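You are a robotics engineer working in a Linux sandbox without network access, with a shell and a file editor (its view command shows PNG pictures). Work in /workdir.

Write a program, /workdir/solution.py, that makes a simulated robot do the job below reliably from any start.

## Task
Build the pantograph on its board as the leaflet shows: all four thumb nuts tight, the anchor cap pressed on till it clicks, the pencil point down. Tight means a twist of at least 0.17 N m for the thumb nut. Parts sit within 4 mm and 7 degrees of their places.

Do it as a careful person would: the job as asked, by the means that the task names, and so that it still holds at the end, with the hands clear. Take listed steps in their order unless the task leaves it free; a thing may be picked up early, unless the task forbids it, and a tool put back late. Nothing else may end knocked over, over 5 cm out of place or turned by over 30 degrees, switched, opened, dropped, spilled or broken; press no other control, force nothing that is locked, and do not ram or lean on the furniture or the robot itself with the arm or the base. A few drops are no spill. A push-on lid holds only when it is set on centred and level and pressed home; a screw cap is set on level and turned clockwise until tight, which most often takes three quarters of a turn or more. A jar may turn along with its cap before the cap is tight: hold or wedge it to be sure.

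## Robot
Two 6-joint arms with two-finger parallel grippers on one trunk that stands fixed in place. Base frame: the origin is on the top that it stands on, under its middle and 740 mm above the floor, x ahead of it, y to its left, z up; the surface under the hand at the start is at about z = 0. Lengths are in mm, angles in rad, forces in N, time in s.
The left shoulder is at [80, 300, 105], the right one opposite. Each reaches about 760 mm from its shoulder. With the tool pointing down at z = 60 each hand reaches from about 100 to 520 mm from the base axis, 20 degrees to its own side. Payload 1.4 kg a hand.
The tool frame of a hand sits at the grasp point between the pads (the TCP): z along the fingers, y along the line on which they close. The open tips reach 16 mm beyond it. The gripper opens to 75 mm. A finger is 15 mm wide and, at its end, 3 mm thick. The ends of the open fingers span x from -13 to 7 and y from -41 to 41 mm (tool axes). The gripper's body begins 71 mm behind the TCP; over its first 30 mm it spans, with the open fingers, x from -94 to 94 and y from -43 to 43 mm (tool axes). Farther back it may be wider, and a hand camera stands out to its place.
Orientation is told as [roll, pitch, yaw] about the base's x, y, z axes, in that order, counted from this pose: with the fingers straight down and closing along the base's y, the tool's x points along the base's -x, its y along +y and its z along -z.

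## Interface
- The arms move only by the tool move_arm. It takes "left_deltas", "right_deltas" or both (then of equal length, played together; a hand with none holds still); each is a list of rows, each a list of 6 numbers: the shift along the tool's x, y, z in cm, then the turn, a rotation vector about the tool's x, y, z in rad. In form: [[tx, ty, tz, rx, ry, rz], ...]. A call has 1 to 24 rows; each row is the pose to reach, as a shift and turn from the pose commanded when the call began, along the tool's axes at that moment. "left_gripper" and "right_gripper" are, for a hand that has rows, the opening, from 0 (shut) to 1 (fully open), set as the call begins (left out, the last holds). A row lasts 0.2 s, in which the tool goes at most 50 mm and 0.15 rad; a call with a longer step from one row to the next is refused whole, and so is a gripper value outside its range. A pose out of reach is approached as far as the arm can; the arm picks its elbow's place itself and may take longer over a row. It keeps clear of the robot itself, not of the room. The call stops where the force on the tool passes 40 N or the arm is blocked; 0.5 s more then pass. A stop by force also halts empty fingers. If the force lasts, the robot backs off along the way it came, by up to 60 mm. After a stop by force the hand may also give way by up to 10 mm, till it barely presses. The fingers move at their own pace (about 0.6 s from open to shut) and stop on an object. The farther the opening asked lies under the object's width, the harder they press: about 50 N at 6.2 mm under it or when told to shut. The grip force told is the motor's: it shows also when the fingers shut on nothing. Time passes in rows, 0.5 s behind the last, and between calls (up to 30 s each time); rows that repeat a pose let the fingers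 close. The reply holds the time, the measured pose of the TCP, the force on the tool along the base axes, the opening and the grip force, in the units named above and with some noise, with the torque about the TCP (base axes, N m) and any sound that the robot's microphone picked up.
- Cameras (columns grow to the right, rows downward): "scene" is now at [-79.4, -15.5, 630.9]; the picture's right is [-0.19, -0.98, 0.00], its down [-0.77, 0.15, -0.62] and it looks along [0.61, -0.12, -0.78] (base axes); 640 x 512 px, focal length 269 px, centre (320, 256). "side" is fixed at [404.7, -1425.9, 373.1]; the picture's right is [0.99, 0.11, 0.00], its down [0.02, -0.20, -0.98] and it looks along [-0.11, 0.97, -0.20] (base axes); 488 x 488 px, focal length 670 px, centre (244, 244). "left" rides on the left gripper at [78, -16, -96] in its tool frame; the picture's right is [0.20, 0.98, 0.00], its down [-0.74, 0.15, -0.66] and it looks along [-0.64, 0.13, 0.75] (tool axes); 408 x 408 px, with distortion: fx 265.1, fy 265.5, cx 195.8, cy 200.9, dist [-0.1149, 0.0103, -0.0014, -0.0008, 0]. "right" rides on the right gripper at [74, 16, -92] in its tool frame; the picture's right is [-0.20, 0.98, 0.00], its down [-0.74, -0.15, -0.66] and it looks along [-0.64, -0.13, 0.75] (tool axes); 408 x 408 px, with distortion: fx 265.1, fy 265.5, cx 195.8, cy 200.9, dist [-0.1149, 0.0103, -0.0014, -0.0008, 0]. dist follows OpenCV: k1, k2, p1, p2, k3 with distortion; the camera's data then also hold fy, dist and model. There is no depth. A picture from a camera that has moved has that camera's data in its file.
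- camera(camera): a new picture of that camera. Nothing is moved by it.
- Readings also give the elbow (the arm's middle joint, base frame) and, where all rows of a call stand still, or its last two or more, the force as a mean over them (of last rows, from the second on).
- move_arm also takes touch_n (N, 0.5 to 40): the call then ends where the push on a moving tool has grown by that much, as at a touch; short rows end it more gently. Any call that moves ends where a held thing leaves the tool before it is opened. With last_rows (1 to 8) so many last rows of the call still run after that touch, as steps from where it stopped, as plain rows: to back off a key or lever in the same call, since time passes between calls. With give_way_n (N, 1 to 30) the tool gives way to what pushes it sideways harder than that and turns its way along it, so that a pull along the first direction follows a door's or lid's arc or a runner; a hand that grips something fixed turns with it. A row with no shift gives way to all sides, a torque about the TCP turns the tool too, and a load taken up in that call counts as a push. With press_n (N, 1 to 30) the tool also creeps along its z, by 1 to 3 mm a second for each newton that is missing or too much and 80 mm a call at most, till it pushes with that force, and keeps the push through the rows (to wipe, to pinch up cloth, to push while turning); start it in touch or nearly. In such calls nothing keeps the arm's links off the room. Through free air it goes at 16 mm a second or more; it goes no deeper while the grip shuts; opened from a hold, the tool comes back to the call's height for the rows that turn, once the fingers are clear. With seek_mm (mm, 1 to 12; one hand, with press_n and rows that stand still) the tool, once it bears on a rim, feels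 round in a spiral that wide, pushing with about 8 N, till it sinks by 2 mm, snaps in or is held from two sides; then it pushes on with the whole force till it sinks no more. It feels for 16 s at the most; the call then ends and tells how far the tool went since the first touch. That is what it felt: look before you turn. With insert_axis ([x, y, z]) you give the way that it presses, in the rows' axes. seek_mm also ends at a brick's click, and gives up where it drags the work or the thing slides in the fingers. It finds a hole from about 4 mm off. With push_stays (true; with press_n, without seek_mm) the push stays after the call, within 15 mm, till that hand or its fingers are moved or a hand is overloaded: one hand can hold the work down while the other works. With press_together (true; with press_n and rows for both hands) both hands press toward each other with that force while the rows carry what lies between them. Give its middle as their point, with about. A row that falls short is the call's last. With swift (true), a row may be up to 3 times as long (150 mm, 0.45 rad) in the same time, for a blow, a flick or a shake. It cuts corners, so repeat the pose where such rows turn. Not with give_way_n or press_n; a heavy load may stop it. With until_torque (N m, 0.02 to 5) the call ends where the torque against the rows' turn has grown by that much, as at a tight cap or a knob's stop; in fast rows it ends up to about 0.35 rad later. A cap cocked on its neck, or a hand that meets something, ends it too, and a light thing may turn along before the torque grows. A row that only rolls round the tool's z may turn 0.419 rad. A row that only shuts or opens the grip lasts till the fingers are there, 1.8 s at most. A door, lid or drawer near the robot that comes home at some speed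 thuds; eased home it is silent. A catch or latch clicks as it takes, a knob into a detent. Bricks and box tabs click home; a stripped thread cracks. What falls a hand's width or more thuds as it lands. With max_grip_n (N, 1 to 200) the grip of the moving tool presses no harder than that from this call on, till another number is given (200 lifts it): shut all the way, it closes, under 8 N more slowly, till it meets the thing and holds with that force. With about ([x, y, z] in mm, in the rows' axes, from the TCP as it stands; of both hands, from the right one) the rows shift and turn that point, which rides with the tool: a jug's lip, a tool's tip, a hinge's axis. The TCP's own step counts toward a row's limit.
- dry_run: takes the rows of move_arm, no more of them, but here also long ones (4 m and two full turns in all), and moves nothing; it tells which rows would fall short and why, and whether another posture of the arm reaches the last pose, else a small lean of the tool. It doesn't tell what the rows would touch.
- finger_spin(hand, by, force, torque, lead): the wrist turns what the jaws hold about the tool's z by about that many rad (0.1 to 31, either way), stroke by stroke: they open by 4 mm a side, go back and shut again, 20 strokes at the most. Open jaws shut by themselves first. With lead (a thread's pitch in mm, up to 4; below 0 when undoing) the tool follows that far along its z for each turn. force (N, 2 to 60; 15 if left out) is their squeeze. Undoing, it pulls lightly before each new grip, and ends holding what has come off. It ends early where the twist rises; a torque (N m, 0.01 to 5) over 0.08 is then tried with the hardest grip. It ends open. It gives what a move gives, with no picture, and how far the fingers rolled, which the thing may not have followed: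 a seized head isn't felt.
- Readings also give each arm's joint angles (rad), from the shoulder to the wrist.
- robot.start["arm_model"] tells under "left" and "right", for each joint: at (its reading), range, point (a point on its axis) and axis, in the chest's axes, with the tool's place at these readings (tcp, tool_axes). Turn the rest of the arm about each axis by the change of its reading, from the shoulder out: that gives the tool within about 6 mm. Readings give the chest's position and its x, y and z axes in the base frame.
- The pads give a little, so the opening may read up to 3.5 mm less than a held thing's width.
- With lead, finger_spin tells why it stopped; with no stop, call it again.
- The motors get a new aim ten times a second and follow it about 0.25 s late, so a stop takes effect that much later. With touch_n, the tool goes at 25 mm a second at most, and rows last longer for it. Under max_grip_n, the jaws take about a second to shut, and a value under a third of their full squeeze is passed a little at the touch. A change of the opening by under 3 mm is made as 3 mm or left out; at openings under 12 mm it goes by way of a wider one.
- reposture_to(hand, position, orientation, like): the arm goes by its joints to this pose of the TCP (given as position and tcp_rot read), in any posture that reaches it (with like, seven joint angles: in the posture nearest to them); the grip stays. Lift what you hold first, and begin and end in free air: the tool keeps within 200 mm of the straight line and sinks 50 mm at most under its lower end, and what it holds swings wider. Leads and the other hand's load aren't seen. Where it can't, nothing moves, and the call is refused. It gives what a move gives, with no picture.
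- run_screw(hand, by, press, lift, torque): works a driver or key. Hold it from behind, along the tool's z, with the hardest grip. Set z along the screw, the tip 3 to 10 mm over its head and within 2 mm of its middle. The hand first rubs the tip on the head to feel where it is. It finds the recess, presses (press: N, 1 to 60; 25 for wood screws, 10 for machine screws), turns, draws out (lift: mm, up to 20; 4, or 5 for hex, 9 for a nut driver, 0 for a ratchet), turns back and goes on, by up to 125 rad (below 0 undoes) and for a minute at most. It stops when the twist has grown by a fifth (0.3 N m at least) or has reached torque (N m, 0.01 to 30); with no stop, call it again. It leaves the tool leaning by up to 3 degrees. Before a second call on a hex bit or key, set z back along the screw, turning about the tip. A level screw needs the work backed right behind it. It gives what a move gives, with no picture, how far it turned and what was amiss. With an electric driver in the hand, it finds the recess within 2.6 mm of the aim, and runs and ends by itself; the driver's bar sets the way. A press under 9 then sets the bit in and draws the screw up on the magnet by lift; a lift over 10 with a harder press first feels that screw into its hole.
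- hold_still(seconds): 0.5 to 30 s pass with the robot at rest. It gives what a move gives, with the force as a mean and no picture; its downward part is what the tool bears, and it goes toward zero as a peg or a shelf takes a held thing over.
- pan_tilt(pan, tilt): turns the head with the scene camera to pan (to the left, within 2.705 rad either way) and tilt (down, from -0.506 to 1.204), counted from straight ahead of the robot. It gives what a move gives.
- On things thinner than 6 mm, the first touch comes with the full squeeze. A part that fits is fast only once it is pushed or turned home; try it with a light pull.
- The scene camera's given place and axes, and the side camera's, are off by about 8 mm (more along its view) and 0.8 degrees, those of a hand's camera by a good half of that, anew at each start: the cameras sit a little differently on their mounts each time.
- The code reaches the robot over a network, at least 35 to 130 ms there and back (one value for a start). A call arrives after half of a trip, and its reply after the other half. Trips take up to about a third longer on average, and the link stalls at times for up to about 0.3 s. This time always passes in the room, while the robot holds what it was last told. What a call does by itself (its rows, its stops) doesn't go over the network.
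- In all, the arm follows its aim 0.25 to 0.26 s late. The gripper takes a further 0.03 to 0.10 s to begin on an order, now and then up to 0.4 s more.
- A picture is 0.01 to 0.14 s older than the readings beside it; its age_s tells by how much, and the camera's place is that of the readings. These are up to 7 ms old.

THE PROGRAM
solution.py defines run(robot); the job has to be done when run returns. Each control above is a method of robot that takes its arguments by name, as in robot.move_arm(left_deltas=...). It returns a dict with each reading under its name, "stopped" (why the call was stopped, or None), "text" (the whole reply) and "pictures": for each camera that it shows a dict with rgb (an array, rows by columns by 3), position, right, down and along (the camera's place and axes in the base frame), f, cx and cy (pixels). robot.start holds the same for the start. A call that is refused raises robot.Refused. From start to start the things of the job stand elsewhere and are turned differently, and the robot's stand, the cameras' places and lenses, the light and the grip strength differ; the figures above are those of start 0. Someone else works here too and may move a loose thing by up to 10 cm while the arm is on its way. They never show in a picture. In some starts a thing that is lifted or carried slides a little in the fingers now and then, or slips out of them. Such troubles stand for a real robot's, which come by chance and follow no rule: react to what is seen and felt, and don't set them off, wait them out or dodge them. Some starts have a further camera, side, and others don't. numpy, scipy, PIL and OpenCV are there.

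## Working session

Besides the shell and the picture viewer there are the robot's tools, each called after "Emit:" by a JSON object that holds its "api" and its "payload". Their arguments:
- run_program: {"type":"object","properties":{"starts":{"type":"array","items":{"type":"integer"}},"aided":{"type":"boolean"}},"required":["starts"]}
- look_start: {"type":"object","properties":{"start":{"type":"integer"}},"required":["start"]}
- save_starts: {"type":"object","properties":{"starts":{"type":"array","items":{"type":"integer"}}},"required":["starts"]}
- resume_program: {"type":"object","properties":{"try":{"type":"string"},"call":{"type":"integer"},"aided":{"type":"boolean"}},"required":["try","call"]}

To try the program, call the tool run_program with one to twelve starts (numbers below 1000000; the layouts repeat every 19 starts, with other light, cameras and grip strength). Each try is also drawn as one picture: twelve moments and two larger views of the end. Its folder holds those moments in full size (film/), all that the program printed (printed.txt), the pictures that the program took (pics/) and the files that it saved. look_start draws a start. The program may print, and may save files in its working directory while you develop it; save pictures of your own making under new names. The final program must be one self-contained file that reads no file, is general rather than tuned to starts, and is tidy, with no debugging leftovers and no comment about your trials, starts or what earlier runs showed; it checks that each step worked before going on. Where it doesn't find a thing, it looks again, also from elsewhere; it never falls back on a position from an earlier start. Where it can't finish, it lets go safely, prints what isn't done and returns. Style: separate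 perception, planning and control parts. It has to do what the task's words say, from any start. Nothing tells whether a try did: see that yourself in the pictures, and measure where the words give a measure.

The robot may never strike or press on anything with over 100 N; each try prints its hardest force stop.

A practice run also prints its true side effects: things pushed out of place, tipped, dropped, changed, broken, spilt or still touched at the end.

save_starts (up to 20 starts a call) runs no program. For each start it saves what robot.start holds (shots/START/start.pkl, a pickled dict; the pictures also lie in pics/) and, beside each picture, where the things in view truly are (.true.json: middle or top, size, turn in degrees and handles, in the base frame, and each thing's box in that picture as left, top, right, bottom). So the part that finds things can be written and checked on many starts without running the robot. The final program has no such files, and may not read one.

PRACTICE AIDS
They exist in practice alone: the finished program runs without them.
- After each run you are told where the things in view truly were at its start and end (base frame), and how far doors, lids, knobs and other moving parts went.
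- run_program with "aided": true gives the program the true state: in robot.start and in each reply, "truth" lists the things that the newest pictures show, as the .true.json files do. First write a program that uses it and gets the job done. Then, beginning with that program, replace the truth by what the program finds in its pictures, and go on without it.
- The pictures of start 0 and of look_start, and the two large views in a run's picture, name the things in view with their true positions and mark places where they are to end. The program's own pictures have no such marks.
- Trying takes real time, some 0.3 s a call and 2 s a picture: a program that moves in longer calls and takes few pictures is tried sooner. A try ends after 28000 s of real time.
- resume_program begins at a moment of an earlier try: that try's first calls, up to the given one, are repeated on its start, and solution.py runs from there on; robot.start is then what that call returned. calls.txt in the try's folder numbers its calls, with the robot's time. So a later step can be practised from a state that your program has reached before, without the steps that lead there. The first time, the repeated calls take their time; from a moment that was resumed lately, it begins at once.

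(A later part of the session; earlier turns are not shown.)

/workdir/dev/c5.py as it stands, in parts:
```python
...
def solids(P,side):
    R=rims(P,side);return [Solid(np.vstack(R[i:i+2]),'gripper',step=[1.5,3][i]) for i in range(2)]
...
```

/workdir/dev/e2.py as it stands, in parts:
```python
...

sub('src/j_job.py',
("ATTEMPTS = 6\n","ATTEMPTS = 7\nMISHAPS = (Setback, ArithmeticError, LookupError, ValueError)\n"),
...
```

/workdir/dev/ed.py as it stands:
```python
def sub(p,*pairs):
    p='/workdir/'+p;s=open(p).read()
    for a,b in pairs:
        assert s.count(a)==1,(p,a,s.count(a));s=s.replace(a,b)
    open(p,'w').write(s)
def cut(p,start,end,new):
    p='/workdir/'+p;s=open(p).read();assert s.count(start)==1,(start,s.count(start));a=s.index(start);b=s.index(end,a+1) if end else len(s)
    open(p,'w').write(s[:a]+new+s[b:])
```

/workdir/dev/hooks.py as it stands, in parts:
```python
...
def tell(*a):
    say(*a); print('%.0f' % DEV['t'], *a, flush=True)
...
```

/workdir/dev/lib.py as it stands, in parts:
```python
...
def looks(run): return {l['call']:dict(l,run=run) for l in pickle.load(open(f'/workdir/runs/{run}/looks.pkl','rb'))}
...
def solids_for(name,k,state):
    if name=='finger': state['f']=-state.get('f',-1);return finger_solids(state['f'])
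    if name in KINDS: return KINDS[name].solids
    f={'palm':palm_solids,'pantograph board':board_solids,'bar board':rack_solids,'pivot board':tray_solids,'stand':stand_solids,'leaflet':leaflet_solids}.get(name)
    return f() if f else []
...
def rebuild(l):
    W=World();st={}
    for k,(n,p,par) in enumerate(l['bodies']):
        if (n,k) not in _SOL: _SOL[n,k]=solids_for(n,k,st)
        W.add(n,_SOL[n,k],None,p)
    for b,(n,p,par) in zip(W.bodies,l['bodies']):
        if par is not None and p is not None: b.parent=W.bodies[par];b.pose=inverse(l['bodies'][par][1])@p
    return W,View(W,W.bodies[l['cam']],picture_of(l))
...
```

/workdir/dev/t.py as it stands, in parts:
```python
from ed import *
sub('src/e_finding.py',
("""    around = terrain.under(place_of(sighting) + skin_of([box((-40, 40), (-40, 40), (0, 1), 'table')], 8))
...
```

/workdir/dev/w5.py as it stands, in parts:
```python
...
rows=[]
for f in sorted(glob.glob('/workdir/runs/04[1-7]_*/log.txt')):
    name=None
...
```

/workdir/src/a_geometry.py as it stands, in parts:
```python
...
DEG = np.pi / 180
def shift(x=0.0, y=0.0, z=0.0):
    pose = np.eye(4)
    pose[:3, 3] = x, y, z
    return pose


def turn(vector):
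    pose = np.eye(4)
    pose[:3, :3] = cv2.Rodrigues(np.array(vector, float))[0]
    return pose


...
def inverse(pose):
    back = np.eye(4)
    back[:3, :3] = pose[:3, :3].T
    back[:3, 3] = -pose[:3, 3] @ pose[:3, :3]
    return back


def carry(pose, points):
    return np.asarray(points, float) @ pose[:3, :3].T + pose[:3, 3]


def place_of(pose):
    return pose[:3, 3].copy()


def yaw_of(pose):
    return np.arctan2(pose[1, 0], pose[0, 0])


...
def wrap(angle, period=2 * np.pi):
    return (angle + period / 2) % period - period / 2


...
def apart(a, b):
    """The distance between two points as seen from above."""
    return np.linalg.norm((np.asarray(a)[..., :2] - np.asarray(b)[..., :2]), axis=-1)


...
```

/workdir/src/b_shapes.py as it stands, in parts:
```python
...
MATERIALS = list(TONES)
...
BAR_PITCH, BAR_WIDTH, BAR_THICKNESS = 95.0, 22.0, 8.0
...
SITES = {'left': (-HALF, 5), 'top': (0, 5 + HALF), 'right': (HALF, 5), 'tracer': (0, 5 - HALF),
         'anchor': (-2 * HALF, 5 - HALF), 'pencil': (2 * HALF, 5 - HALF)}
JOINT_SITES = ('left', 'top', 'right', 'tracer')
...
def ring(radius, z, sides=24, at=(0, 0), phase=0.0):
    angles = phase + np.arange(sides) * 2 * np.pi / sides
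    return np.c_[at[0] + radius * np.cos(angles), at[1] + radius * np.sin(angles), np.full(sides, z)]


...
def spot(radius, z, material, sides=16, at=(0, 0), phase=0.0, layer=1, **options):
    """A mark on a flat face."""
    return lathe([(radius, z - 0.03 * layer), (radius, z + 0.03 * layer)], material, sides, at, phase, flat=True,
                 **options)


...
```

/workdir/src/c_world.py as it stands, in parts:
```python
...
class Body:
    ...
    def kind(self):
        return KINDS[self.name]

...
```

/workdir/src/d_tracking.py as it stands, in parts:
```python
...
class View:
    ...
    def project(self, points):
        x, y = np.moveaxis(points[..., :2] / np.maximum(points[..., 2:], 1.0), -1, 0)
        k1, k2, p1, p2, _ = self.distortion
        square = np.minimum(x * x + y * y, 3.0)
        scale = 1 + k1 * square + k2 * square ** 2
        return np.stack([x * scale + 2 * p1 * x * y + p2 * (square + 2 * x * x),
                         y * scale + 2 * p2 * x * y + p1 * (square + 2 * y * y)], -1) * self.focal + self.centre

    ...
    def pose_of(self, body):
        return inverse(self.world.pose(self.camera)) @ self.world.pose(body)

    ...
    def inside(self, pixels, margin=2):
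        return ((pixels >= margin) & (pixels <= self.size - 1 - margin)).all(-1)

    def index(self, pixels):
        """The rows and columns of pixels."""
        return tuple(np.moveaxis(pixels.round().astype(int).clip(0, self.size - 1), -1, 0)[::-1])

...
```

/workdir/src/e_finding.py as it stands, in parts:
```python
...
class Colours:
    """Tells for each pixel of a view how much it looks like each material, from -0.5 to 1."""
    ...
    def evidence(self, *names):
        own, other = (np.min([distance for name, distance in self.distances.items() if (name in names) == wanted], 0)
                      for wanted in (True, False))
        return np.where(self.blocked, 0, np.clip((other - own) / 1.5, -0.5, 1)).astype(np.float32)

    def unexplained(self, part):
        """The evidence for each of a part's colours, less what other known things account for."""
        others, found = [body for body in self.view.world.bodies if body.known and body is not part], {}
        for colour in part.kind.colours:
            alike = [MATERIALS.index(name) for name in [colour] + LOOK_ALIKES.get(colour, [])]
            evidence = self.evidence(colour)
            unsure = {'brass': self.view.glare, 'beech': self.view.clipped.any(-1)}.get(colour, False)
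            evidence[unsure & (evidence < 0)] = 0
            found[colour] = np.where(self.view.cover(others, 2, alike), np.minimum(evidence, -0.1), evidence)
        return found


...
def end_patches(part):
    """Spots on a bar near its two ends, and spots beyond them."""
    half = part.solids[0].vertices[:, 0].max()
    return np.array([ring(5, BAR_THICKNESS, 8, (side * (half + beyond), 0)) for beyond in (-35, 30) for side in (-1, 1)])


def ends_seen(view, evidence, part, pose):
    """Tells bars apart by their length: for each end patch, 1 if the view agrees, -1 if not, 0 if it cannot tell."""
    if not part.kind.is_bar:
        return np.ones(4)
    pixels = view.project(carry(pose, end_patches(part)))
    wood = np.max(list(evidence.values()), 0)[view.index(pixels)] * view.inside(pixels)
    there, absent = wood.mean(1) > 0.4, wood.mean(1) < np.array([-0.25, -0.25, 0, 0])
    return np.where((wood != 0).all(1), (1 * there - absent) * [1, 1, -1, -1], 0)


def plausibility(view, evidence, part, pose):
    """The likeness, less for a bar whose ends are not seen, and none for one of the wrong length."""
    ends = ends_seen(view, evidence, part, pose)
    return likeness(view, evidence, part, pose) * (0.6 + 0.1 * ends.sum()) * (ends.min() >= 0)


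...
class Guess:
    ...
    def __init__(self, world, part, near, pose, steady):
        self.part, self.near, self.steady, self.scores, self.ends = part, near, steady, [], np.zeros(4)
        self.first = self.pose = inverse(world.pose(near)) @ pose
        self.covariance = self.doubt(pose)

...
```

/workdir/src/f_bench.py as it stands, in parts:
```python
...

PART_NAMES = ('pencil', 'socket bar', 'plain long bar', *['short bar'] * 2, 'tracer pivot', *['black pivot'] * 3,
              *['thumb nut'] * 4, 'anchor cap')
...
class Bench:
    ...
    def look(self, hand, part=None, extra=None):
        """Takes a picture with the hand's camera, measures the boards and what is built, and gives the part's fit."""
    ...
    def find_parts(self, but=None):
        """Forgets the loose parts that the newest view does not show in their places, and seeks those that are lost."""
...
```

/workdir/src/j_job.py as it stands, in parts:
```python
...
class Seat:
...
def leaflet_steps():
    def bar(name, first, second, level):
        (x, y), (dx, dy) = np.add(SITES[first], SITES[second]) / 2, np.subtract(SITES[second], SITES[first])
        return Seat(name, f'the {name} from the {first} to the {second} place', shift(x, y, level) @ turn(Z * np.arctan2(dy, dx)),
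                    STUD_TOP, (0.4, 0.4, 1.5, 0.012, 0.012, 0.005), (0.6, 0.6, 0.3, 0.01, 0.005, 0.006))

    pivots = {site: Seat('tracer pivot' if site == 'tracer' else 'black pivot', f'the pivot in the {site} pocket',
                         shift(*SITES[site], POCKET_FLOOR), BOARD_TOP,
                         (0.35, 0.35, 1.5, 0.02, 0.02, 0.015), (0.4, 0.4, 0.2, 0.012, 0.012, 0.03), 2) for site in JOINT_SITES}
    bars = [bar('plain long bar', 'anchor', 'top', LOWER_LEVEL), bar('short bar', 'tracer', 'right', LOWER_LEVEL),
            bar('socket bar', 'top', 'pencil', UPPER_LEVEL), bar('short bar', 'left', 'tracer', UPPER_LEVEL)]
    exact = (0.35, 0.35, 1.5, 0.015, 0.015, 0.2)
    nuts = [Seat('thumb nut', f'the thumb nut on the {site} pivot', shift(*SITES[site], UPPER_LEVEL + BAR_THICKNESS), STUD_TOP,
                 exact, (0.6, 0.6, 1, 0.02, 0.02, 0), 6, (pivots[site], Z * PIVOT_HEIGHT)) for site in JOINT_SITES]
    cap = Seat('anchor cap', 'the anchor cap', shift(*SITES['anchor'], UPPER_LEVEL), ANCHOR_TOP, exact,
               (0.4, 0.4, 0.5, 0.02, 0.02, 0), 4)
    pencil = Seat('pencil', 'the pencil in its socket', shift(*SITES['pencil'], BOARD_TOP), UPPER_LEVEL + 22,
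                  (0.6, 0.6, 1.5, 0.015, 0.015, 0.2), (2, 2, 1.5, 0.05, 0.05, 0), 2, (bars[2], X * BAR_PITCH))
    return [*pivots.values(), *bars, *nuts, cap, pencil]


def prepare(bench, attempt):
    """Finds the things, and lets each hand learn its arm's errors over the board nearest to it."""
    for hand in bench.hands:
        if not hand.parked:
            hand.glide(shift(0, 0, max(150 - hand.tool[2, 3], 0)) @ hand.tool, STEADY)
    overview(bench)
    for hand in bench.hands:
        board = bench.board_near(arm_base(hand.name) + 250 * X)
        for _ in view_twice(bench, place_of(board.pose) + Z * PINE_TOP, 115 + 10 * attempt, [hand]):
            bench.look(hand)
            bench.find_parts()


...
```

```bash
cd /workdir/dev && cat > u1.py <<'EOF'
# socket patch statistics
from lib import *
import collections
rows=[]
for d in sorted(glob.glob('/workdir/runs/04[58]_*')):
    run=d.split('/')[-1]
    if run=='048_start216': continue
    L=looks(run); log=open(d+'/log.txt').read()
    import re
    gs=set(int(m[1]) for m in re.finditer(r' c(\d+)\s+guesses \d+ \[',log))
    ad=[(int(m[1]),m[2]) for m in re.finditer(r' c(\d+) ADOPTED (.* bar)',log)]
    calls=sorted(L)
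    todo=[(c,None) for c in calls[:3]]
    for c,name in ad:
        nxt=[k for k in calls if k>c][0]
        for k in [k for k in calls if k<=c and k in gs][-2:]: todo.append((k,(name,nxt)))
    for c,what in todo:
        W,v=rebuild(L[c]); col=Colours(v); ev=col.evidence('brass'); ev[v.glare&(ev<0)]=0
        rack=[b for b in W.bodies if b.name=='bar board'][0]
        if what is None: items=[(b.name,v.pose_of(b)) for b in W.bodies if b.known and b.name.endswith(' bar')]
        else:
            B=L[what[1]]['bodies']; R=[p for n,p,_ in B if n=='bar board'][0]
            items=[(n,v.pose_of(rack)@inverse(R)@p) for n,p,par in B if n==what[0] and p is not None and par is not None and B[par][0]=='bar board']
        for n,p in items:
            h=47.5 if n=='short bar' else 95
            for s in(-1,1):
                px=v.project(carry(p,ring(8,19,8,(s*h,0)))); val=ev[v.index(px)]*v.inside(px)
                rows.append((run,c,'scene' if L[c]['hand'] is None else 'first' if what is None else 'guess',n=='socket bar' and s==1,n,np.count_nonzero(val),val.mean()))
pickle.dump(rows,open('/workdir/tmp/u1.pkl','wb'))
for kind in('scene','first','guess'):
    for sock in(True,False):
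        r=[x for x in rows if x[2]==kind and x[3]==sock]
        full=np.array([x[6] for x in r if x[5]==8])
        print(kind,'socket' if sock else 'none',len(r),'full',len(full),'>=6',sum(x[5]>=6 for x in r),np.histogram(full,[-1,-.4,-.25,0,.2,.4,.6,1.01])[0])
for x in rows:
    if x[2]=='guess' and x[5]==8 and ((x[3] and x[6]<0.5) or (not x[3] and x[6]>-0.25)): print(x)
EOF
timeout 570 python u1.py
```

```text
scene socket 39 full 39 >=6 39 [ 0  0  0  0  0  0 39]
scene none 271 full 248 >=6 249 [217  30   1   0   0   0   0]
first socket 30 full 20 >=6 20 [ 0  0  0  0  1  4 15]
first none 210 full 129 >=6 136 [122   7   0   0   0   0   0]
guess socket 46 full 22 >=6 25 [ 0  0  0  0  0  0 22]
guess none 414 full 323 >=6 339 [309  14   0   0   0   0   0]
```

```bash
cd /workdir/dev && ./lg 048_223 58 225 'xxxx' 200 | grep -v look | head -130
```

```text
 58.1 c22 found black pivot 0.47 (([ 318.02, -202.77, 12.9 ]), (0.0))
 58.1 c22 CHECKPOINT 22 cpu 15
 61.4 c24 guesses 12 False 1.01 S0 z-0 [((0.96), 0.82)] | 1.01 S0 z-0 [((0.97), 0.8)] | 1.00 S0 z-0 [((0.97), 0.8)] | 0.99 S90 z-0 [((0.94), 0.93)]
 69.6 c26 MOVED pivot board [ -1.93 4.71 -3.44 -11.62 -1.27 -5.21]
 69.6 c26 guesses 12 False 0.76 S0 z-0 [((0.97), 0.8), ((0.33), 0.45)] | 0.76 S0 z-0 [((0.97), 0.8), ((0.32), 0.45)] | 0.76 S0 z-0 [((0.96), 0.82), ((0.31), 0.45)] | 0.73 S90 z-1 [((0.91), 0.95), ((0.
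 69.6 c26 ADOPTED black pivot true-est [ 1.1 -0.7] low 0.0/-0.0 tilt 0/0
 69.6 c26 PLAN black pivot cost 1.4 take 0.4 direct 1.4 right final grip [ 0. 0. 36.] lean -0 q [-0.5 0.1 0.5 -0.63 -0. 0.08] [ 1.11 0.73 -0.47 -0.3 0.02 1.73]
 74.5 c28 drift 3.8
 76.8 c30 drift 4.7
 81.7 c35 before grip true-est [4.8 0.3] low 0.0/-0.2 tilt 0/0 aside [0. 0. 0.] left [ 0.2 -0.44 0.01]
 84.0 c37 gripped 4.9 52.4
 84.0 c37 in hand [ 0.2 -0.43 0. 0.59 -2.5 5.71]
 86.0 c39 grip check [ 0.19 -0.16 0.26 -0.09 -3.48 -6.85] true-est [4.2 0.7] low 19.0/19.1 tilt 0/0
 97.3 c43 grip check [ 0.08 -0.03 0.07 1.6 -1.85 7.38] true-est [1.3 0.2] low 52.0/51.8 tilt 1/0
 99.7 c45 offset [-1.34 1.53 12.88 11.32 -3.44 -0.2 ] true-est [1.1 0.1] low 25.0/23.9 tilt 1/1
 99.7 c45 line up [ -0.03 2.65 0.62 15.32 -13.02 0.36]
 101.0 c46 line up [ -0.58 -0.58 2.89 -0.2 -10.08 -0.15]
 102.2 c48 offset [ 0.68 -0.1 13.05 2.18 -11.77 0.64] true-est [ 0.9 -0.2] low 25.0/24.0 tilt 1/1
 102.2 c48 line up [ 0.78 0.2 0.45 3.42 -15.12 -0.45]
 103.5 c50 offset [-0.03 -1.23 13.16 -2.37 -9.23 0.9 ] true-est [ 0.7 -0.8] low 25.0/24.2 tilt 1/1
 103.5 c50 line up [ -0.43 -0.33 0.34 1.21 -10.6 -0.72]
 104.8 c52 offset [-0.16 -1.11 13.2 -1.62 -9.28 0.63] true-est [ 0.7 -0.6] low 25.0/24.2 tilt 1/1
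 104.8 c52 line up [ -0.47 -0.15 0.3 1.89 -11.1 -0.45]
 106.1 c54 offset [-0.16 -1.07 13.19 -1.43 -9.44 0.87] true-est [ 0.7 -0.6] low 25.0/24.2 tilt 1/1
 106.1 c54 line up [ -0.44 -0.12 0.31 1.95 -11.33 -0.69]
 107.5 c56 offset [-0.21 -1.11 13.2 -1.21 -9.57 0.8 ] true-est [ 0.6 -0.6] low 25.0/24.2 tilt 1/1
 107.5 c56 line up [ -0.51 -0.13 0.3 2.08 -11.58 -0.62]
 108.8 c58 offset [ 0.48 -1.15 13.16 -0.51 -12.47 0.66] true-est [1.2 0. ] low 25.0/24.2 tilt 1/1
 108.8 c58 line up [ 0.05 -0.55 0.34 0.99 -14.34 -0.47]
 110.1 c60 offset [ 0.63 -0.87 12.98 0.62 -14.01 0.92] true-est [ 1.4 -0.8] low 25.0/24.0 tilt 1/1
 110.1 c60 line up [ 0.31 -0.43 0.52 0.72 -16.07 -0.73]
 112.2 c61 sunk 1.5
 112.2 c62 offset [ 0.56 0.47 5.89 16.1 -12.65 0.87] true-est [1. 0.2] low 18.0/16.8 tilt 1/1
 113.8 c63 sunk 3.5
 113.8 c64 offset [ 0.76 0.41 5.69 15.83 -13.11 1.27] true-est [1.2 0.1] low 18.0/16.6 tilt 1/1
 113.8 c64 NOT IN black pivot
 117.1 c66 grip check [ 0.03 -0. 0.07 1.31 -1.36 5.04] true-est [ 0.8 -0.5] low 54.0/53.5 tilt 1/1
 120.3 c68 offset [-2.05 0.12 15.1 3.89 -1.24 -2.97] true-est [ 0.8 -0.6] low 27.0/26.2 tilt 0/0
 120.3 c68 line up [-1.24 2.21 0. 14.74 -9.35 3.16]
 121.7 c69 line up [ 1.29 0.14 0. 13.26 -7.47 0.9 ]
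 122.8 c70 line up [-0.37 -1.21 0. 9.79 0.85 0.51]
 124.0 c72 offset [ 1.56 1.05 15.51 5.2 5.65 1.5 ] true-est [0.4 0.1] low 27.0/26.5 tilt 1/0
 124.0 c72 line up [ 2.31 1.07 0. 20.51 -4.62 -1.35]
 125.4 c73 line up [ 0.53 -0.55 0. 12.48 -2.71 0.41]
 126.5 c75 offset [-4.18 -1.29 15.43 -1.75 6.35 -8.07] true-est [ 1.3 -0.6] low 28.0/26.5 tilt 0/0
 126.5 c75 line up [-3.77 2.27 0. 14.87 -0.2 8.21]
 127.8 c76 line up [-0.36 0.08 0. 13.83 -2.08 3.53]
 127.8 c77 offset [ 2.18 -1.17 15.63 -1.94 2.06 -0.18] true-est [ 0.7 -1. ] low 27.0/26.7 tilt 0/0
 127.8 c77 line up [ 1.61 -1.11 0. 12.81 -3.77 0.36]
 129.2 c78 line up [ 0.96 0.6 0. 12.67 -8.71 3.84]
 130.3 c80 offset [-1.82 -1.13 15.17 -1.28 1.08 -5.98] true-est [ 1.4 -0.8] low 27.0/26.2 tilt 0/0
 130.3 c80 line up [-1.73 1.06 0. 11.87 -4.58 6.15]
 131.7 c81 line up [ 0.27 -0.06 0. 6.7 -13.04 6.05]
 131.7 c82 offset [ 0.68 -0.92 14.79 -0.2 -9.89 -5.59] true-est [ 0.5 -0.9] low 27.0/25.8 tilt 1/1
 131.7 c82 line up [ 0.45 -0.2 0. 5.97 -13.94 5.82]
 133.0 c84 offset [-0.41 -0.91 14.78 -1.28 -7.4 -5.66] true-est [ 0.6 -0.3] low 27.0/25.8 tilt 0/0
 133.0 c84 line up [ -0.45 0.4 0. 6.4 -11.27 5.87]
 135.4 c85 sunk 1.5
 135.4 c86 offset [-0.53 0.49 6.9 17.3 -5.87 -6.22] true-est [ 1.2 -0.2] low 19.0/17.8 tilt 1/1
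 136.9 c87 sunk 3.5
 136.9 c88 offset [ 0.31 0.37 5.92 18.24 -6.55 -5.18] true-est [0.8 0.2] low 18.0/16.9 tilt 1/1
 136.9 c88 NOT IN black pivot
 140.2 c90 grip check [ 0.05 0. 0.14 1.39 -0.49 9.32] true-est [ 0.7 -0.6] low 52.0/51.5 tilt 1/2
 144.5 c92 offset [ 1.5 -0.79 14.53 5.22 -2.09 4.09] true-est [ 0.6 -0.1] low 26.0/25.6 tilt 0/0
 144.5 c92 line up [ 1.49 -0.4 0. 15.13 -9.45 -3.94]
 145.8 c93 line up [ 0.85 -1.55 0. 10.31 -6.62 -1.38]
 147.1 c94 line up [ 0.94 -1.26 0. 12.45 -6.82 -1.27]
 148.3 c96 offset [-1.45 -0.67 14.28 3.83 -1.46 -4.11] true-est [ 0.9 -1. ] low 27.0/25.3 tilt 0/0
 148.3 c96 line up [-1.23 0.76 0. 13.54 -8.12 4.26]
 149.6 c97 line up [ -0.94 0.55 0. 10.36 -12.5 6.07]
 150.8 c99 offset [-0.94 -0.34 14.5 4.3 -1.99 -2.8 ] true-est [0.5 0.2] low 27.0/25.6 tilt 0/0
 150.8 c99 line up [-0.62 0.91 0. 14.24 -9.01 2.96]
 152.1 c101 offset [-0.25 -1.51 14.48 0.65 -6.78 -2.52] true-est [ 0.7 -0.1] low 26.0/25.5 tilt 0/0
 152.1 c101 line up [ -0.41 -0.43 0. 9.02 -12.1 2.71]
 153.4 c103 offset [-0.24 -1.09 14.4 2.26 -6.41 -2.35] true-est [ 0.8 -0.8] low 26.0/25.4 tilt 0/0
 153.4 c103 line up [ -0.25 -0.06 0. 10.51 -12.27 2.53]
 155.7 c104 sunk 1.5
 155.7 c105 offset [ 0.23 0.37 6.98 17.45 -7.73 -2.14] true-est [0.7 0.3] low 19.0/17.9 tilt 1/1
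 157.2 c106 sunk 3.5
 157.2 c107 offset [ 0.41 0.18 6.8 19.16 -8.83 -2.02] true-est [0.8 0.1] low 19.0/17.7 tilt 1/1
 157.2 c107 NOT IN black pivot
 160.4 c109 grip check [-0.06 -0.01 0.01 0.82 -0.13 -3.88] true-est [ 0.5 -0. ] low 52.0/51.2 tilt 2/2
 167.7 c112 offset [-2.87 -2.8 20.48 -9.69 -3.56 -6.54] true-est [ 0.5 -0.7] low 32.0/31.5 tilt 1/1
 167.7 c112 line up [-3.26 1.85 0. 13.55 -7.12 6.85]
 169.1 c113 line up [ 0.67 -0.62 0. 12.92 -6.6 -2.41]
 170.2 c115 offset [ 2.03 -1.27 20.4 -9.29 -3.83 0.95] true-est [ 0.1 -1.1] low 32.0/31.4 tilt 1/1
 170.2 c115 line up [ 1.25 -0.57 0. 13.58 -7.36 -0.65]
 171.6 c116 line up [-0.45 -0.54 0. 10.7 -5.86 2.12]
 172.7 c118 offset [-0.59 -1.2 20.43 -5.91 -2.86 -3.91] true-est [ 0.2 -1.2] low 32.0/31.5 tilt 1/0
 172.7 c118 line up [-0.53 1.35 0. 16.71 -9.21 4.22]
 174.0 c119 line up [ -0.14 -0.11 0. 10.15 -11.11 4.22]
 174.0 c120 offset [ 0.89 -1.89 20.21 -8.48 -9.11 -3.68] true-est [-0.2 -0.7] low 32.0/31.2 tilt 1/1
 174.0 c120 line up [ 0. -0.22 0. 9.96 -11.51 4.04]
 176.7 c121 sunk 1.5
 176.7 c122 offset [ 0.61 0.04 6.58 19.54 -1.59 -2.87] true-est [ 0.8 -0.3] low 18.0/17.5 tilt 1/1
 178.2 c123 sunk 3.5
 178.2 c124 offset [ 0.72 -0.11 6.41 21.27 -1.05 -3.61] true-est [-0.2 -0.5] low 18.0/17.3 tilt 1/1
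 178.2 c124 NOT IN black pivot
 181.3 c126 grip check [ 0.04 0.01 0.1 0.58 -0.3 -9.27] true-est [ 0.4 -0.7] low 50.0/49.5 tilt 1/1
 188.6 c129 offset [ 2.96 0.32 16.04 0.76 -4.23 5.07] true-est [-0.2 -1.4] low 28.0/27.1 tilt 0/0
 188.6 c129 line up [ 1.83 -1.53 0. 10.33 -9.35 -4.87]
 189.9 c130 line up [-1.06 1.14 0. 13.03 -8.66 4.21]
 191.1 c131 line up [-1.65 0.89 0. 12.18 -4.11 4.33]
 192.3 c133 offset [-0.32 -0.74 14.22 5.98 -5.22 -5.84] true-est [-0.4 -0.8] low 26.0/25.2 tilt 0/0
 192.3 c133 line up [ -0.43 0.88 0. 7.63 -12.79 6.01]
 193.6 c135 offset [ 0.55 -1.57 13.98 1.25 -4.74 -3.48] true-est [ 0.2 -0.9] low 26.0/25.0 tilt 0/0
 193.6 c135 line up [-0.92 -0.27 0. 5.93 -7.93 3.62]
 194.9 c137 offset [ 0.89 -1.27 13.98 3.25 -5.54 -3.05] true-est [-0.4 -1.1] low 26.0/25.0 tilt 0/0
 194.9 c137 line up [ -0.52 -0.48 0. 5.87 -10.08 3.2 ]
 196.4 c139 offset [ 0.91 -1.28 13.92 3.5 -5.37 -2.88] true-est [-0.4 -1.1] low 26.0/24.9 tilt 0/0
 196.4 c139 line up [ -0.53 -0.51 0. 6.01 -10.2 3.03]
 197.7 c141 offset [ 0.24 -0.6 13.94 6.05 -3.8 -2.99] true-est [-0. -1.3] low 26.0/25.0 tilt 0/0
 197.7 c141 line up [ -0.12 0.36 0. 8.43 -12.07 3.15]
 199.8 c142 sunk 1.5
 199.8 c143 offset [-0.44 0.22 7.81 16.42 4.14 -3.26] true-est [-0.6 -1.4] low 20.0/18.7 tilt 1/1
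 201.6 c144 sunk 3.5
 201.6 c145 offset [-0.54 0.11 7.86 18.35 8.02 -2.96] true-est [ 0.3 -0.4] low 20.0/18.8 tilt 1/1
 201.6 c145 NOT IN black pivot
 204.2 c147 grip check [-0.01 -0. -0. -0.1 0.16 -0.02] true-est [-0.5 -1.6] low 48.0/47.8 tilt 2/2
 208.5 c149 offset [-2.11 -1.86 15.77 -1.48 -3.77 -4.94] true-est [-0.2 -1. ] low 28.0/26.8 tilt 0/0
 208.5 c149 line up [-2.24 1.87 0. 9.61 -7.68 5.13]
 209.8 c150 line up [ 1.02 -1.7 0. 4.84 -3.58 -3.88]
 211.2 c151 line up [-0.12 -0.14 0. 13.03 1.3 -2.44]
 211.2 c152 offset [ 0.43 -0.97 16.19 -7.1 4.08 2.35] true-est [-0. -0.7] low 28.0/27.2 tilt 1/0
 211.2 c152 line up [-0.1 0.27 0. 14.1 0.95 -2.22]
 213.5 c153 sunk 1.5
 213.5 c154 offset [-0.34 0.37 7.71 9.1 12.94 2.27] true-est [-0.4 -0.5] low 20.0/18.6 tilt 1/1
 215.2 c155 sunk 3.5
 215.2 c156 offset [-0.36 0.37 7.7 8.37 14.12 2.52] true-est [-0.4 -0.5] low 20.0/18.6 tilt 1/1
 215.2 c156 NOT IN black pivot
```

```bash
cd /workdir/dev && cat > u2.py <<'EOF'
# pivot insertion: true yaw/offset at the last hover look and after the sink
from lib import *
import re
for d in sorted(glob.glob('/workdir/runs/04[258]_*')):
    run=d.split('/')[-1]
    try: L=looks(run)
    except Exception: continue
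    log=open(d+'/log.txt').read(); calls=sorted(L)
    for m in re.finditer(r' c(\d+) sunk 1.5',log):
        c=int(m[1]); 
        b=[k for k in calls if k<c]; a=[k for k in calls if k>c]
        if not b or not a: continue
        lb,la=L[b[-1]],L[a[0]]
        if lb['held'] is None or 'pivot' not in lb['bodies'][lb['held']][0]: continue
        out=[]
        for l in(lb,la):
            P=l['bodies'][l['held']][1]; Bd=[p for n,p,_ in l['bodies'] if n=='pantograph board'][0]
            rel=inverse(Bd)@P; site=min(JOINT_SITES,key=lambda s:apart(place_of(rel),SITES[s]))
            tb=[t for t in l['truth'] if t['name']=='pantograph board']; tp=[t for t in l['truth'] if 'pivot' in t['name'] and 'board' not in t['name']]
            if not tb or not tp: break
            T=shift(*tb[0]['centre'][:2],0)@turn(Z*tb[0]['yaw']*DEG); t=min(tp,key=lambda t:apart(t['centre'],carry(T,[*SITES[site],0])))
            out.append((site,wrap(yaw_of(rel),np.pi/3)/DEG,(t['yaw']-tb[0]['yaw']+30)%60-30,t['foot_top_z'][0],t['tilt'],place_of(rel)[:2]-SITES[site],carry(inverse(T),t['centre'])[:2]-SITES[site]))
        if len(out)==2:
            o,p=out; tool=lb['tool']; g=inverse(lb['bodies'][lb['held']][1])@tool
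            print(run[:3],run[9:],c,lb['hand'][0],o[0][:4],'yaw est %.1f true %d ->%d'%(o[1],o[2],p[2]),'z',p[3],'tilt',p[4],'est',p[5].round(1),'true',p[6].round(1),'grip z %.0f lean %.0f'%(g[2,3],np.arccos(-g[2,2])/DEG),'***' if p[3]>14 else '')
EOF
timeout 570 python u2.py > ../tmp/u2.txt; grep '\*\*\*' ../tmp/u2.txt; wc -l ../tmp/u2.txt; grep -v '\*\*\*' ../tmp/u2.txt | awk '{print $10}' | sort -n | uniq -c | tr '\n' ';'
```

```text
045 110 76 l left yaw est -0.2 true -1 ->-1 z 18.0 tilt 2 est [-0.8  1.2] true [0.3 0. ] grip z 38 lean 0 ***
045 110 170 r righ yaw est 0.0 true -1 ->-1 z 17.0 tilt 1 est [ 0.5 -0.1] true [-0.3  0. ] grip z 35 lean 1 ***
045 217 176 r trac yaw est -0.1 true 0 ->0 z 18.0 tilt 1 est [ 0.1 -0.1] true [0.7 0.1] grip z 37 lean 0 ***
045 246 93 r top yaw est -0.1 true -9 ->-9 z 18.0 tilt 1 est [ 0.  -0.5] true [ 0.  -0.2] grip z 37 lean 0 ***
045 246 111 r top yaw est -0.1 true -11 ->-11 z 18.0 tilt 1 est [0.8 0.5] true [-1.  -0.2] grip z 37 lean 0 ***
045 246 128 r top yaw est 11.8 true 6 ->6 z 17.0 tilt 1 est [-0.1 -0.2] true [-1.  -0.2] grip z 37 lean 0 ***
045 246 165 r righ yaw est 0.3 true 2 ->1 z 18.0 tilt 2 est [0.3 0. ] true [-0.2  0. ] grip z 36 lean 1 ***
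045 79 76 l left yaw est -0.0 true -1 ->-1 z 20.0 tilt 1 est [0.1 0.4] true [42.3 28.9] grip z 36 lean 0 ***
045 83 53 r left yaw est 0.2 true 0 ->0 z 18.0 tilt 0 est [ 0.1 -0.4] true [-0.1 -1.5] grip z 36 lean 1 ***
045 83 87 r top yaw est 0.1 true 0 ->0 z 19.0 tilt 2 est [ 0.  -0.1] true [-2.7 -1.2] grip z 36 lean 1 ***
045 96 162 r righ yaw est 0.1 true 0 ->0 z 18.0 tilt 1 est [0. 0.] true [-0.5  0.2] grip z 35 lean 0 ***
045 97 191 r trac yaw est -0.0 true 0 ->0 z 18.0 tilt 1 est [ 0.4 -0.6] true [ 0.  -0.8] grip z 37 lean 7 ***
048 210 164 r trac yaw est 0.0 true 1 ->1 z 18.0 tilt 1 est [ 0.4 -0.4] true [ 0.6 -0.1] grip z 36 lean 0 ***
048 211 107 l top yaw est 0.3 true 2 ->2 z 18.0 tilt 1 est [-0.2 -0.1] true [-1.  -0.2] grip z 34 lean 7 ***
048 212 53 l left yaw est -0.3 true -1 ->-1 z 18.0 tilt 1 est [-0.1 -0.6] true [ 0.3 -0.5] grip z 36 lean 17 ***
048 212 144 r righ yaw est -0.0 true 3 ->2 z 18.0 tilt 1 est [ 0.3 -0.4] true [ 0.2 -0.5] grip z 37 lean 0 ***
048 212 157 r righ yaw est 0.0 true 2 ->2 z 18.0 tilt 1 est [ 0.6 -0.2] true [ 0.2 -0.5] grip z 37 lean 0 ***
048 218 50 l left yaw est 0.0 true -1 ->-1 z 18.0 tilt 1 est [ 0.3 -0.5] true [0.3 0.2] grip z 36 lean 13 ***
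048 218 158 r trac yaw est -0.2 true -1 ->-1 z 17.0 tilt 1 est [ 0.3 -0.3] true [-1.1  0.2] grip z 37 lean 0 ***
048 221 48 r left yaw est -0.1 true 1 ->1 z 18.0 tilt 1 est [ 0.1 -0.5] true [ 0.2 -1. ] grip z 35 lean 0 ***
048 223 61 r left yaw est 0.1 true 0 ->0 z 18.0 tilt 1 est [ 0.1 -0.7] true [-0.2  0.5] grip z 36 lean 1 ***
048 223 85 r left yaw est -0.3 true 0 ->0 z 19.0 tilt 1 est [0.7 0.2] true [0.7 1.5] grip z 36 lean 1 ***
048 223 104 r left yaw est 11.9 true 12 ->12 z 19.0 tilt 1 est [ 0.3 -0.3] true [-0.2  0.5] grip z 35 lean 1 ***
048 223 121 r left yaw est -12.2 true -12 ->-12 z 18.0 tilt 1 est [-0.4 -0.5] true [-0.2  0.5] grip z 35 lean 1 ***
048 223 142 r left yaw est 23.8 true 24 ->24 z 20.0 tilt 1 est [ 0.5 -0. ] true [ 1.8 -0.4] grip z 36 lean 1 ***
048 223 153 r left yaw est -23.9 true -23 ->-23 z 20.0 tilt 1 est [ 0.5 -0.1] true [ 0.8 -0.5] grip z 36 lean 1 ***
048 223 210 r left yaw est -0.0 true -1 ->-1 z 17.0 tilt 1 est [1.1 0.9] true [-0.2 -0.5] grip z 37 lean 5 ***
048 225 53 r left yaw est 0.2 true 2 ->2 z 18.0 tilt 1 est [ 0.1 -0.1] true [-0.7 -0.6] grip z 36 lean 1 ***
048 225 99 r top yaw est 0.2 true 0 ->0 z 18.0 tilt 2 est [0.9 0.6] true [-1.5 -0.1] grip z 36 lean 1 ***
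048 226 106 r top yaw est -0.1 true -9 ->-9 z 18.0 tilt 1 est [0.7 0.1] true [-1.  -0.2] grip z 37 lean 6 ***
048 226 116 r top yaw est 0.2 true -8 ->-8 z 18.0 tilt 1 est [0.8 0.7] true [ 0.  -0.2] grip z 37 lean 5 ***
048 226 133 r top yaw est 11.9 true 3 ->3 z 20.0 tilt 1 est [-0.6 -0.2] true [-2.  -2.2] grip z 36 lean 5 ***
048 227 82 r top yaw est 0.2 true -11 ->-11 z 18.0 tilt 1 est [0.8 0.9] true [-1.  -0.2] grip z 37 lean 0 ***
048 227 93 r top yaw est 0.0 true -11 ->-11 z 18.0 tilt 1 est [0.7 1.1] true [-1.  -0.2] grip z 37 lean 0 ***
110 ../tmp/u2.txt
      1 -4;      2 -3;      3 -2;     12 -1;     30 0;     14 1;      6 2;      2 3;      4 4;      2 5;
```

```bash
cd /workdir && cat > /tmp/e1.py <<'EOF'
from ed import *
sub('src/e_finding.py',
('''        others, found = [body for body in self.view.world.bodies if body.known and body is not part], {}
        for colour in part.kind.colours:
''','''        found = {}
        for colour in part.kind.colours:
            others = [body for body in self.view.world.bodies if body.known and body is not part
                      and not (colour == 'brass' and part.kind.is_bar and body.name == 'socket bar')]
'''),
('''        """The evidence for each of a part's colours, less what other known things account for."""''',
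'''        """The evidence for each of a part's colours, less what other known things account for. The socket is always
        left in for a bar, since it tells which one that is."""'''),
('''    """Spots on a bar near its two ends, and spots beyond them."""
    half = part.solids[0].vertices[:, 0].max()
    return np.array([ring(5, BAR_THICKNESS, 8, (side * (half + beyond), 0)) for beyond in (-35, 30) for side in (-1, 1)])
''','''    """Spots on a bar near its two ends, spots beyond them, and spots where a socket would stand."""
    half = part.solids[0].vertices[:, 0].max()
    spots = (5, BAR_THICKNESS, half - 35), (5, BAR_THICKNESS, half + 30), (8, SOCKET_TOP - 3, half - BAR_WIDTH / 2)
    return np.array([ring(radius, z, 8, (side * x, 0)) for radius, z, x in spots for side in (-1, 1)])
'''),
('''    """Tells bars apart by their length: for each end patch, 1 if the view agrees, -1 if not, 0 if it cannot tell."""
    if not part.kind.is_bar:
        return np.ones(4)
    pixels = view.project(carry(pose, end_patches(part)))
    wood = np.max(list(evidence.values()), 0)[view.index(pixels)] * view.inside(pixels)
    there, absent = wood.mean(1) > 0.4, wood.mean(1) < np.array([-0.25, -0.25, 0, 0])
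    return np.where((wood != 0).all(1), (1 * there - absent) * [1, 1, -1, -1], 0)
''','''    """Tells bars apart by their length and their socket: for each end patch, 1 if the view agrees, -1 if not, and 0 if
    it cannot tell."""
    if not part.kind.is_bar:
        return np.ones(6)
    pixels = view.project(carry(pose, end_patches(part)))
    wood, brass = (evidence[colour][view.index(pixels)] * view.inside(pixels) for colour in ('beech', 'brass'))
    values, wanted = np.r_[np.maximum(wood, brass)[:4], brass[4:]], np.r_[1, 1, -1, -1, -1, 2 * (part.name == 'socket bar') - 1]
    there, absent = values.mean(1) > 0.4, values.mean(1) < np.where(wanted > 0, -0.25, 0)
    return np.where((values != 0).all(1), (1 * there - absent) * wanted, 0)
'''),
('''    """The likeness, less for a bar whose ends are not seen, and none for one of the wrong length."""''',
'''    """The likeness, less for a bar whose ends are not seen, and none for one that is another bar."""'''),
("(0.6 + 0.1 * ends.sum())","(0.6 + 0.4 * ends.mean())"),
("part, near, steady, [], np.zeros(4)","part, near, steady, [], np.zeros(6)"))
EOF
sed -n 150,224p src/b_shapes.py; sed -n 1,40p src/b_shapes.py
```

```text
def cap_solids():
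    return [lathe([(8.7, 0), (8.7, 15), (6.2, 16.8), (2, CAP_HEIGHT)], 'blue'), spot(3.0, 0, 'hole', 12, weight=0.5)]


def pencil_solids():
    return [lathe([(5.2, 12), (5.2, PENCIL_LENGTH - 1), (4.2, PENCIL_LENGTH)], 'black', step=3),
            lathe([(0.5, 0), (5.2, 12)], 'beech', 12, weight=0),
            lathe([(5.3, 61), (5.3, 64)], 'brass', 24, weight=0.5)]


def bar_solids(holes, socket=None):
    ends = [min(holes), max(holes) if socket is None else socket]
    solids = [Solid(np.vstack([ring(BAR_WIDTH / 2, z, 20, (x, 0), 9 * DEG) for x in ends for z in (0, BAR_THICKNESS)]),
                    'beech', step=4)]
    solids += [spot(3.7, z, 'hole', at=(x, 0)) for x in holes for z in (0, BAR_THICKNESS)]
    if socket is not None:
        solids += [lathe([(10.5, BAR_THICKNESS), (10.5, 22)], 'brass', at=(socket, 0), step=3),
                   spot(6.0, 22, 'hole', at=(socket, 0), weight=0)]
    return solids


# Four sections of a finger from its tip up, in tool axes with the jaws shut.
FINGER = np.array([[(6.5, 0, 13.85), (6.5, 2.6, 13.85), (-5.8, 0, 13.85), (-5.8, 1.5, 13.85)],
                   [(6.8, 0.66, -13.4), (6.8, 7.3, -13.4), (-33.4, 0.7, -19.05), (-33.4, 6, -19.05)],
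                   [(6.9, 2.5, -45.4), (6.9, 20.6, -45.4), (-74.3, 1.55, -42.6), (-74.3, 23.2, -42.6)],
                   [(8, 2.5, -64), (8, 30, -64), (-76, 1.55, -64), (-76, 33, -64)]])


def finger_solids(side):
    sections = FINGER * [1, side, 1]
    return [Solid(np.vstack(sections[k:k + 2]), 'gripper', step=step, weight=weight)
            for k, step, weight in ((0, 1.5, 1), (1, 3, 1), (2, 8, 0))]


def palm_solids():
    return [box((-94, 8), (-55, 55), (-100, -64), 'gripper', step=10, weight=0)]


def housing_solids():
    """The gripper's body with its camera, and the wrist, for keeping clear."""
    return [box((-94, 96), (-45, 45), (-125, -70), 'gripper', step=50, weight=0),
            box((-85, 8), (-50, 50), (-85, -62), 'gripper', step=50, weight=0),
            box((-86, -2), (-42, 42), (-250, -125), 'gripper', step=50, weight=0)]


class Kind:
    """What parts of one sort have in common. The first solid is the one that it is known by. turns is how many equal
    ways it can stand (0: round), rests are the tilts in degrees that it stays lying at, and zone tells where it is
    gripped: for a bar the places along it, else from what height to what height."""

    def __init__(self, solids, turns, width, rests, zone):
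        self.solids, self.turns, self.width, self.rests, self.zone = solids, turns, width, rests, zone
        self.is_bar, self.is_pivot = width == BAR_WIDTH, turns == 6
        self.middle = solids[0].middle
        self.colours = list(dict.fromkeys(MATERIALS[solid.material] for solid in solids if solid.weight == 1 and not solid.flat))
        self.skin = skin_of([solid for solid in solids if not solid.flat], 5)
        self.equals = np.array([turn(Z * 2 * np.pi * k / (turns or 24)) for k in range(turns or 24)])

    def lying(self, attitude):
        """The pose with this attitude in which the part touches the plane z = 0 with its middle over the origin."""
        x, y, _ = attitude[:3, :3] @ self.middle
        return shift(-x, -y, -(self.skin @ attitude[2, :3]).min()) @ attitude


KINDS = {
    'black pivot': Kind(pivot_solids('black'), 6, 6, (0, 90), (HEAD_HEIGHT + 2, None)),
    'tracer pivot': Kind(pivot_solids('red'), 6, 6, (0, 90), (HEAD_HEIGHT + 2, None)),
    'plain long bar': Kind(bar_solids((-95, 0, 95)), 2, BAR_WIDTH, (0,), (0, -18, 18, -55, 55, -72, 72)),
    'socket bar': Kind(bar_solids((-95, 0), 95), 1, BAR_WIDTH, (0,), (18, 0, 55, -18, -55, -70)),
    'short bar': Kind(bar_solids((-47.5, 47.5)), 2, BAR_WIDTH, (0,), (0, -15, 15)),
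    'thumb nut': Kind(nut_solids(), 0, 2 * NUT_RADIUS, (0, 90, 180), (3.0, NUT_HEIGHT - 1.8)),
    'anchor cap': Kind(cap_solids(), 0, 2 * CAP_RADIUS, (0, 90), (3.5, CAP_HEIGHT - 2)),
    'pencil': Kind(pencil_solids(), 0, 2 * PENCIL_RADIUS, (90,), (60.0, None)),
}


# ======================================================================================================
# What the things look like: convex solids with a colour each
# ======================================================================================================

# Lightness, redness and yellowness, as logarithms against the grey of the table. Brass may glare and show white.
TONES = {
    'table': (0, 0, 0), 'walnut': (0, 0.27, 0.22), 'walnut pocket': (-0.6, 0.27, 0.22), 'ring': (0, 0.72, 0.15),
    'pine': (0.3, 0.12, 0.22), 'pine pocket': (-0.1, 0.14, 0.25), 'beech': (0.25, 0.24, 0.24),
    'hole': (-0.8, 0.25, 0.3), 'brass': (-0.1, 0.22, 0.85), 'bore': (-0.8, 0.4, 0.85), 'black': (-0.9, 0, 0),
    'red': (-0.4, 0.85, 0.05), 'blue': (-0.3, -0.65, -0.4), 'steel': (0, 0, 0), 'paper': (0.8, 0, 0),
    'gripper': (-0.7, 0, 0),
}
MATERIALS = list(TONES)
TONE_TABLE = np.array([TONES[name] for name in MATERIALS], float)
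GLARE_TABLE = np.array([(0.7, 0, 0.22) if name == 'brass' else TONES[name] for name in MATERIALS], float)
TONE_OF_RGB = np.array([[1 / 3, 1 / 3, 1 / 3], [1, -1, 0], [0, 1, -1]])
TONE_TRUST = np.array([0.3, 1.0, 1.0])

BOARD_TOP, POCKET_FLOOR = 20.0, 11.0
PINE_TOP = 18.0
HEAD_HEIGHT, PIVOT_HEIGHT = 18.0, 42.0
SEAT = POCKET_FLOOR + HEAD_HEIGHT
BAR_PITCH, BAR_WIDTH, BAR_THICKNESS = 95.0, 22.0, 8.0
NUT_RADIUS, NUT_HEIGHT, NUT_COLLAR = 12.5, 14.0, 5.0
CAP_RADIUS, CAP_HEIGHT = 9.0, 18.0
PENCIL_RADIUS, PENCIL_LENGTH = 5.5, 80.0
ANCHOR_TOP = 46.0
RAIL_TOP = 26.0

# The joints of the linkage on the board: x runs along its long side to the right, y away from the robot.
HALF = BAR_PITCH / np.sqrt(2)
SITES = {'left': (-HALF, 5), 'top': (0, 5 + HALF), 'right': (HALF, 5), 'tracer': (0, 5 - HALF),
         'anchor': (-2 * HALF, 5 - HALF), 'pencil': (2 * HALF, 5 - HALF)}
JOINT_SITES = ('left', 'top', 'right', 'tracer')
TRAY_POCKETS = [(x, 5) for x in (-84, -28, 28, 84)]
TRAY_PEGS = [(x, -70) for x in (-84, -28, 28, 84)] + [(-28, 76)]
TUBE_SITE, TUBE_FLOOR, TUBE_TOP = (28, 76), 4.0, 40.0
```

```bash
cd /workdir && cat >> /tmp/e1.py <<'EOF'
sub('src/e_finding.py',
('''    values, wanted = np.r_[np.maximum(wood, brass)[:4], brass[4:]], np.r_[1, 1, -1, -1, -1, 2 * (part.name == 'socket bar') - 1]
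''','''    values = np.r_[np.where(brass > 0, brass, wood)[:2], wood[2:4], brass[4:]]
    wanted = np.array([1, 1, -1, -1, -1, 1 if part.name == 'socket bar' else -1])
'''))
sub('src/b_shapes.py',
("BAR_PITCH, BAR_WIDTH, BAR_THICKNESS = 95.0, 22.0, 8.0","BAR_PITCH, BAR_WIDTH, BAR_THICKNESS, SOCKET_TOP = 95.0, 22.0, 8.0, 22.0"),
("(10.5, 22)], 'brass'","(10.5, SOCKET_TOP)], 'brass'"),("spot(6.0, 22, 'hole'","spot(6.0, SOCKET_TOP, 'hole'"),
('''        self.colours = list(dict.fromkeys(MATERIALS[solid.material] for solid in solids if solid.weight == 1 and not solid.flat))
''','''        self.colours = (['beech', 'brass'] if self.is_bar else
                        sorted({MATERIALS[solid.material] for solid in solids if solid.weight == 1 and not solid.flat}))
'''))
sub('src/j_job.py',("UPPER_LEVEL + 22,","UPPER_LEVEL + SOCKET_TOP,"),
('''            bench.look(hand)
            bench.find_parts()
''','''            bench.look(hand)
        bench.find_parts()
'''))
EOF
PYTHONPATH=/workdir/dev python /tmp/e1.py && cat > dev/u3.py <<'EOF'
# replay bar identity on logged looks: plausibility of each bar kind at each true bar pose
from lib import *
for run,calls in(('048_start216',(8,176,178,254,256,270,272)),('048_start212',(8,10,12))):
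    L=looks(run)
    for c in calls:
        if c not in L: continue
        W,v=rebuild(L[c]); rack=[b for b in W.bodies if b.name=='bar board'][0]
        bars=[b for b in W.bodies if b.name.endswith(' bar')]
        for b in bars:
            if b.parent is rack or b.parent is None: b.pose=None;b.parent=None
        col=Colours(v)
        for b in bars[:3]:
            ev=col.unexplained(b); out=[]
            for y in(84,28):
                for h in(0,np.pi):
                    p=v.pose_of(rack)@shift(0,y,26)@turn(Z*h)
                    out.append('%.2f %s'%(plausibility(v,ev,b,p),''.join('-0+'[int(e)+1] for e in ends_seen(v,ev,b,p))))
            print(run,c,'%15s'%b.name,out)
EOF
cd dev && grep -n "rack_solids" -A8 ../src/b_shapes.py | head -14; python u3.py
```

```text
117:def rack_solids():
118-    """The board that the bars come on."""
119-    return [box((-120, 120), (-110, 110), (0, PINE_TOP), 'pine', step=7),
120-            *[box((x - 4, x + 4), (-100, 100), (PINE_TOP, RAIL_TOP), 'pine', step=7, weight=0) for x in (-35, 35)]]
121-
122-
123-def leaflet_solids():
124-    """It leans back on its lower edge."""
125-    return [Solid([(x, y + thickness, z) for x in (-210, 210) for y, z in ((0, 0), (143, 265)) for thickness in (0, 3)],
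048_start216 8      socket bar ['-0.00 +++++-', '-0.00 +++++-', '0.67 ++++++', '-0.00 ++++--']
048_start216 8  plain long bar ['0.73 ++++++', '0.73 ++++++', '0.00 +++++-', '0.00 ++++-+']
048_start216 8       short bar ['0.00 ++--++', '0.00 ++--++', '0.00 ++-+++', '0.00 +++-++']
048_start216 176      socket bar ['0.65 00+000', '-0.02 000+00', '0.84 ++++++', '-0.00 ++++--']
048_start216 176  plain long bar ['0.65 00+000', '0.65 000+00', '0.00 +++++-', '0.00 ++++-+']
048_start216 176       short bar ['0.74 ++00++', '0.74 ++00++', '0.00 ++-0+0', '0.00 ++0-0+']
048_start216 178      socket bar ['-0.05 +++0+0', '-0.00 ++0+0-', '0.74 +++0+0', '-0.00 ++0+0-']
048_start216 178  plain long bar ['0.81 +++0+0', '0.81 ++0+0+', '0.79 +++0+0', '0.79 ++0+0+']
048_start216 178       short bar ['0.00 ++--++', '0.00 ++--++', '0.00 ++-0++', '0.00 ++0-++']
048_start216 254      socket bar ['-0.00 +++++-', '-0.00 +++++-', '-0.00 --0000', '-0.00 --0000']
048_start216 254  plain long bar ['0.92 ++++++', '0.92 ++++++', '-0.00 --0000', '-0.00 --0000']
048_start216 254       short bar ['0.00 ++--++', '0.00 ++--++', '-0.00 --++++', '-0.00 --++++']
048_start216 256      socket bar ['-0.04 +++0+0', '-0.00 ++0+0-', '-0.00 0-0000', '-0.00 -00000']
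048_start216 256  plain long bar ['0.81 +++0+0', '0.81 ++0+0+', '-0.00 0-0000', '-0.00 -00000']
048_start216 256       short bar ['0.00 ++--++', '0.00 ++--++', '-0.00 --000+', '-0.00 --00+0']
048_start216 270      socket bar ['-0.02 +++0+0', '-0.00 ++0+0-', '-0.00 -00000', '-0.00 0-0000']
048_start216 270  plain long bar ['0.82 +++0+0', '0.82 ++0+0+', '-0.00 -00000', '-0.00 0-0000']
048_start216 270       short bar ['0.00 ++-0++', '0.00 ++0-++', '-0.00 0-+0++', '-0.00 -00+++']
048_start216 272      socket bar ['0.74 +0+0+0', '-0.00 0+0+0-', '-0.00 --+++0', '-0.00 --++0-']
048_start216 272  plain long bar ['0.74 +0+0+0', '0.74 0+0+0+', '-0.00 --+++0', '-0.00 --++0+']
048_start216 272       short bar ['0.00 ++-0++', '0.00 ++0-++', '-0.00 -0+++0', '-0.00 0-++0+']
048_start212 8      socket bar ['-0.00 +++++-', '-0.00 +++++-', '0.73 ++++++', '-0.00 ++++--']
048_start212 8  plain long bar ['0.82 ++++++', '0.82 ++++++', '0.00 +++++-', '0.00 ++++-+']
048_start212 8       short bar ['0.00 ++--++', '0.00 ++--++', '0.00 ++-+++', '0.00 +++-++']
048_start212 10      socket bar ['-0.00 0+0+0-', '0.67 +0+0+0', '0.58 0+0+0+', '0.00 +0+0-0']
048_start212 10  plain long bar ['0.67 0+0+0+', '0.67 +0+0+0', '0.00 0+0+0-', '0.00 +0+0-0']
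048_start212 10       short bar ['0.00 0+0-0+', '0.00 +0-0+0', '0.66 0+0+0+', '0.66 +0+0+0']
048_start212 12      socket bar ['-0.07 0+0000', '0.56 +00000', '0.58 0+0+0+', '0.00 +0+0-0']
048_start212 12  plain long bar ['0.56 0+0000', '0.56 +00000', '0.00 0+0+0-', '0.00 +0+0-0']
048_start212 12       short bar ['0.00 ++0-0+', '0.00 ++-0+0', '0.61 0+0+0+', '0.61 +0+0+0']
```

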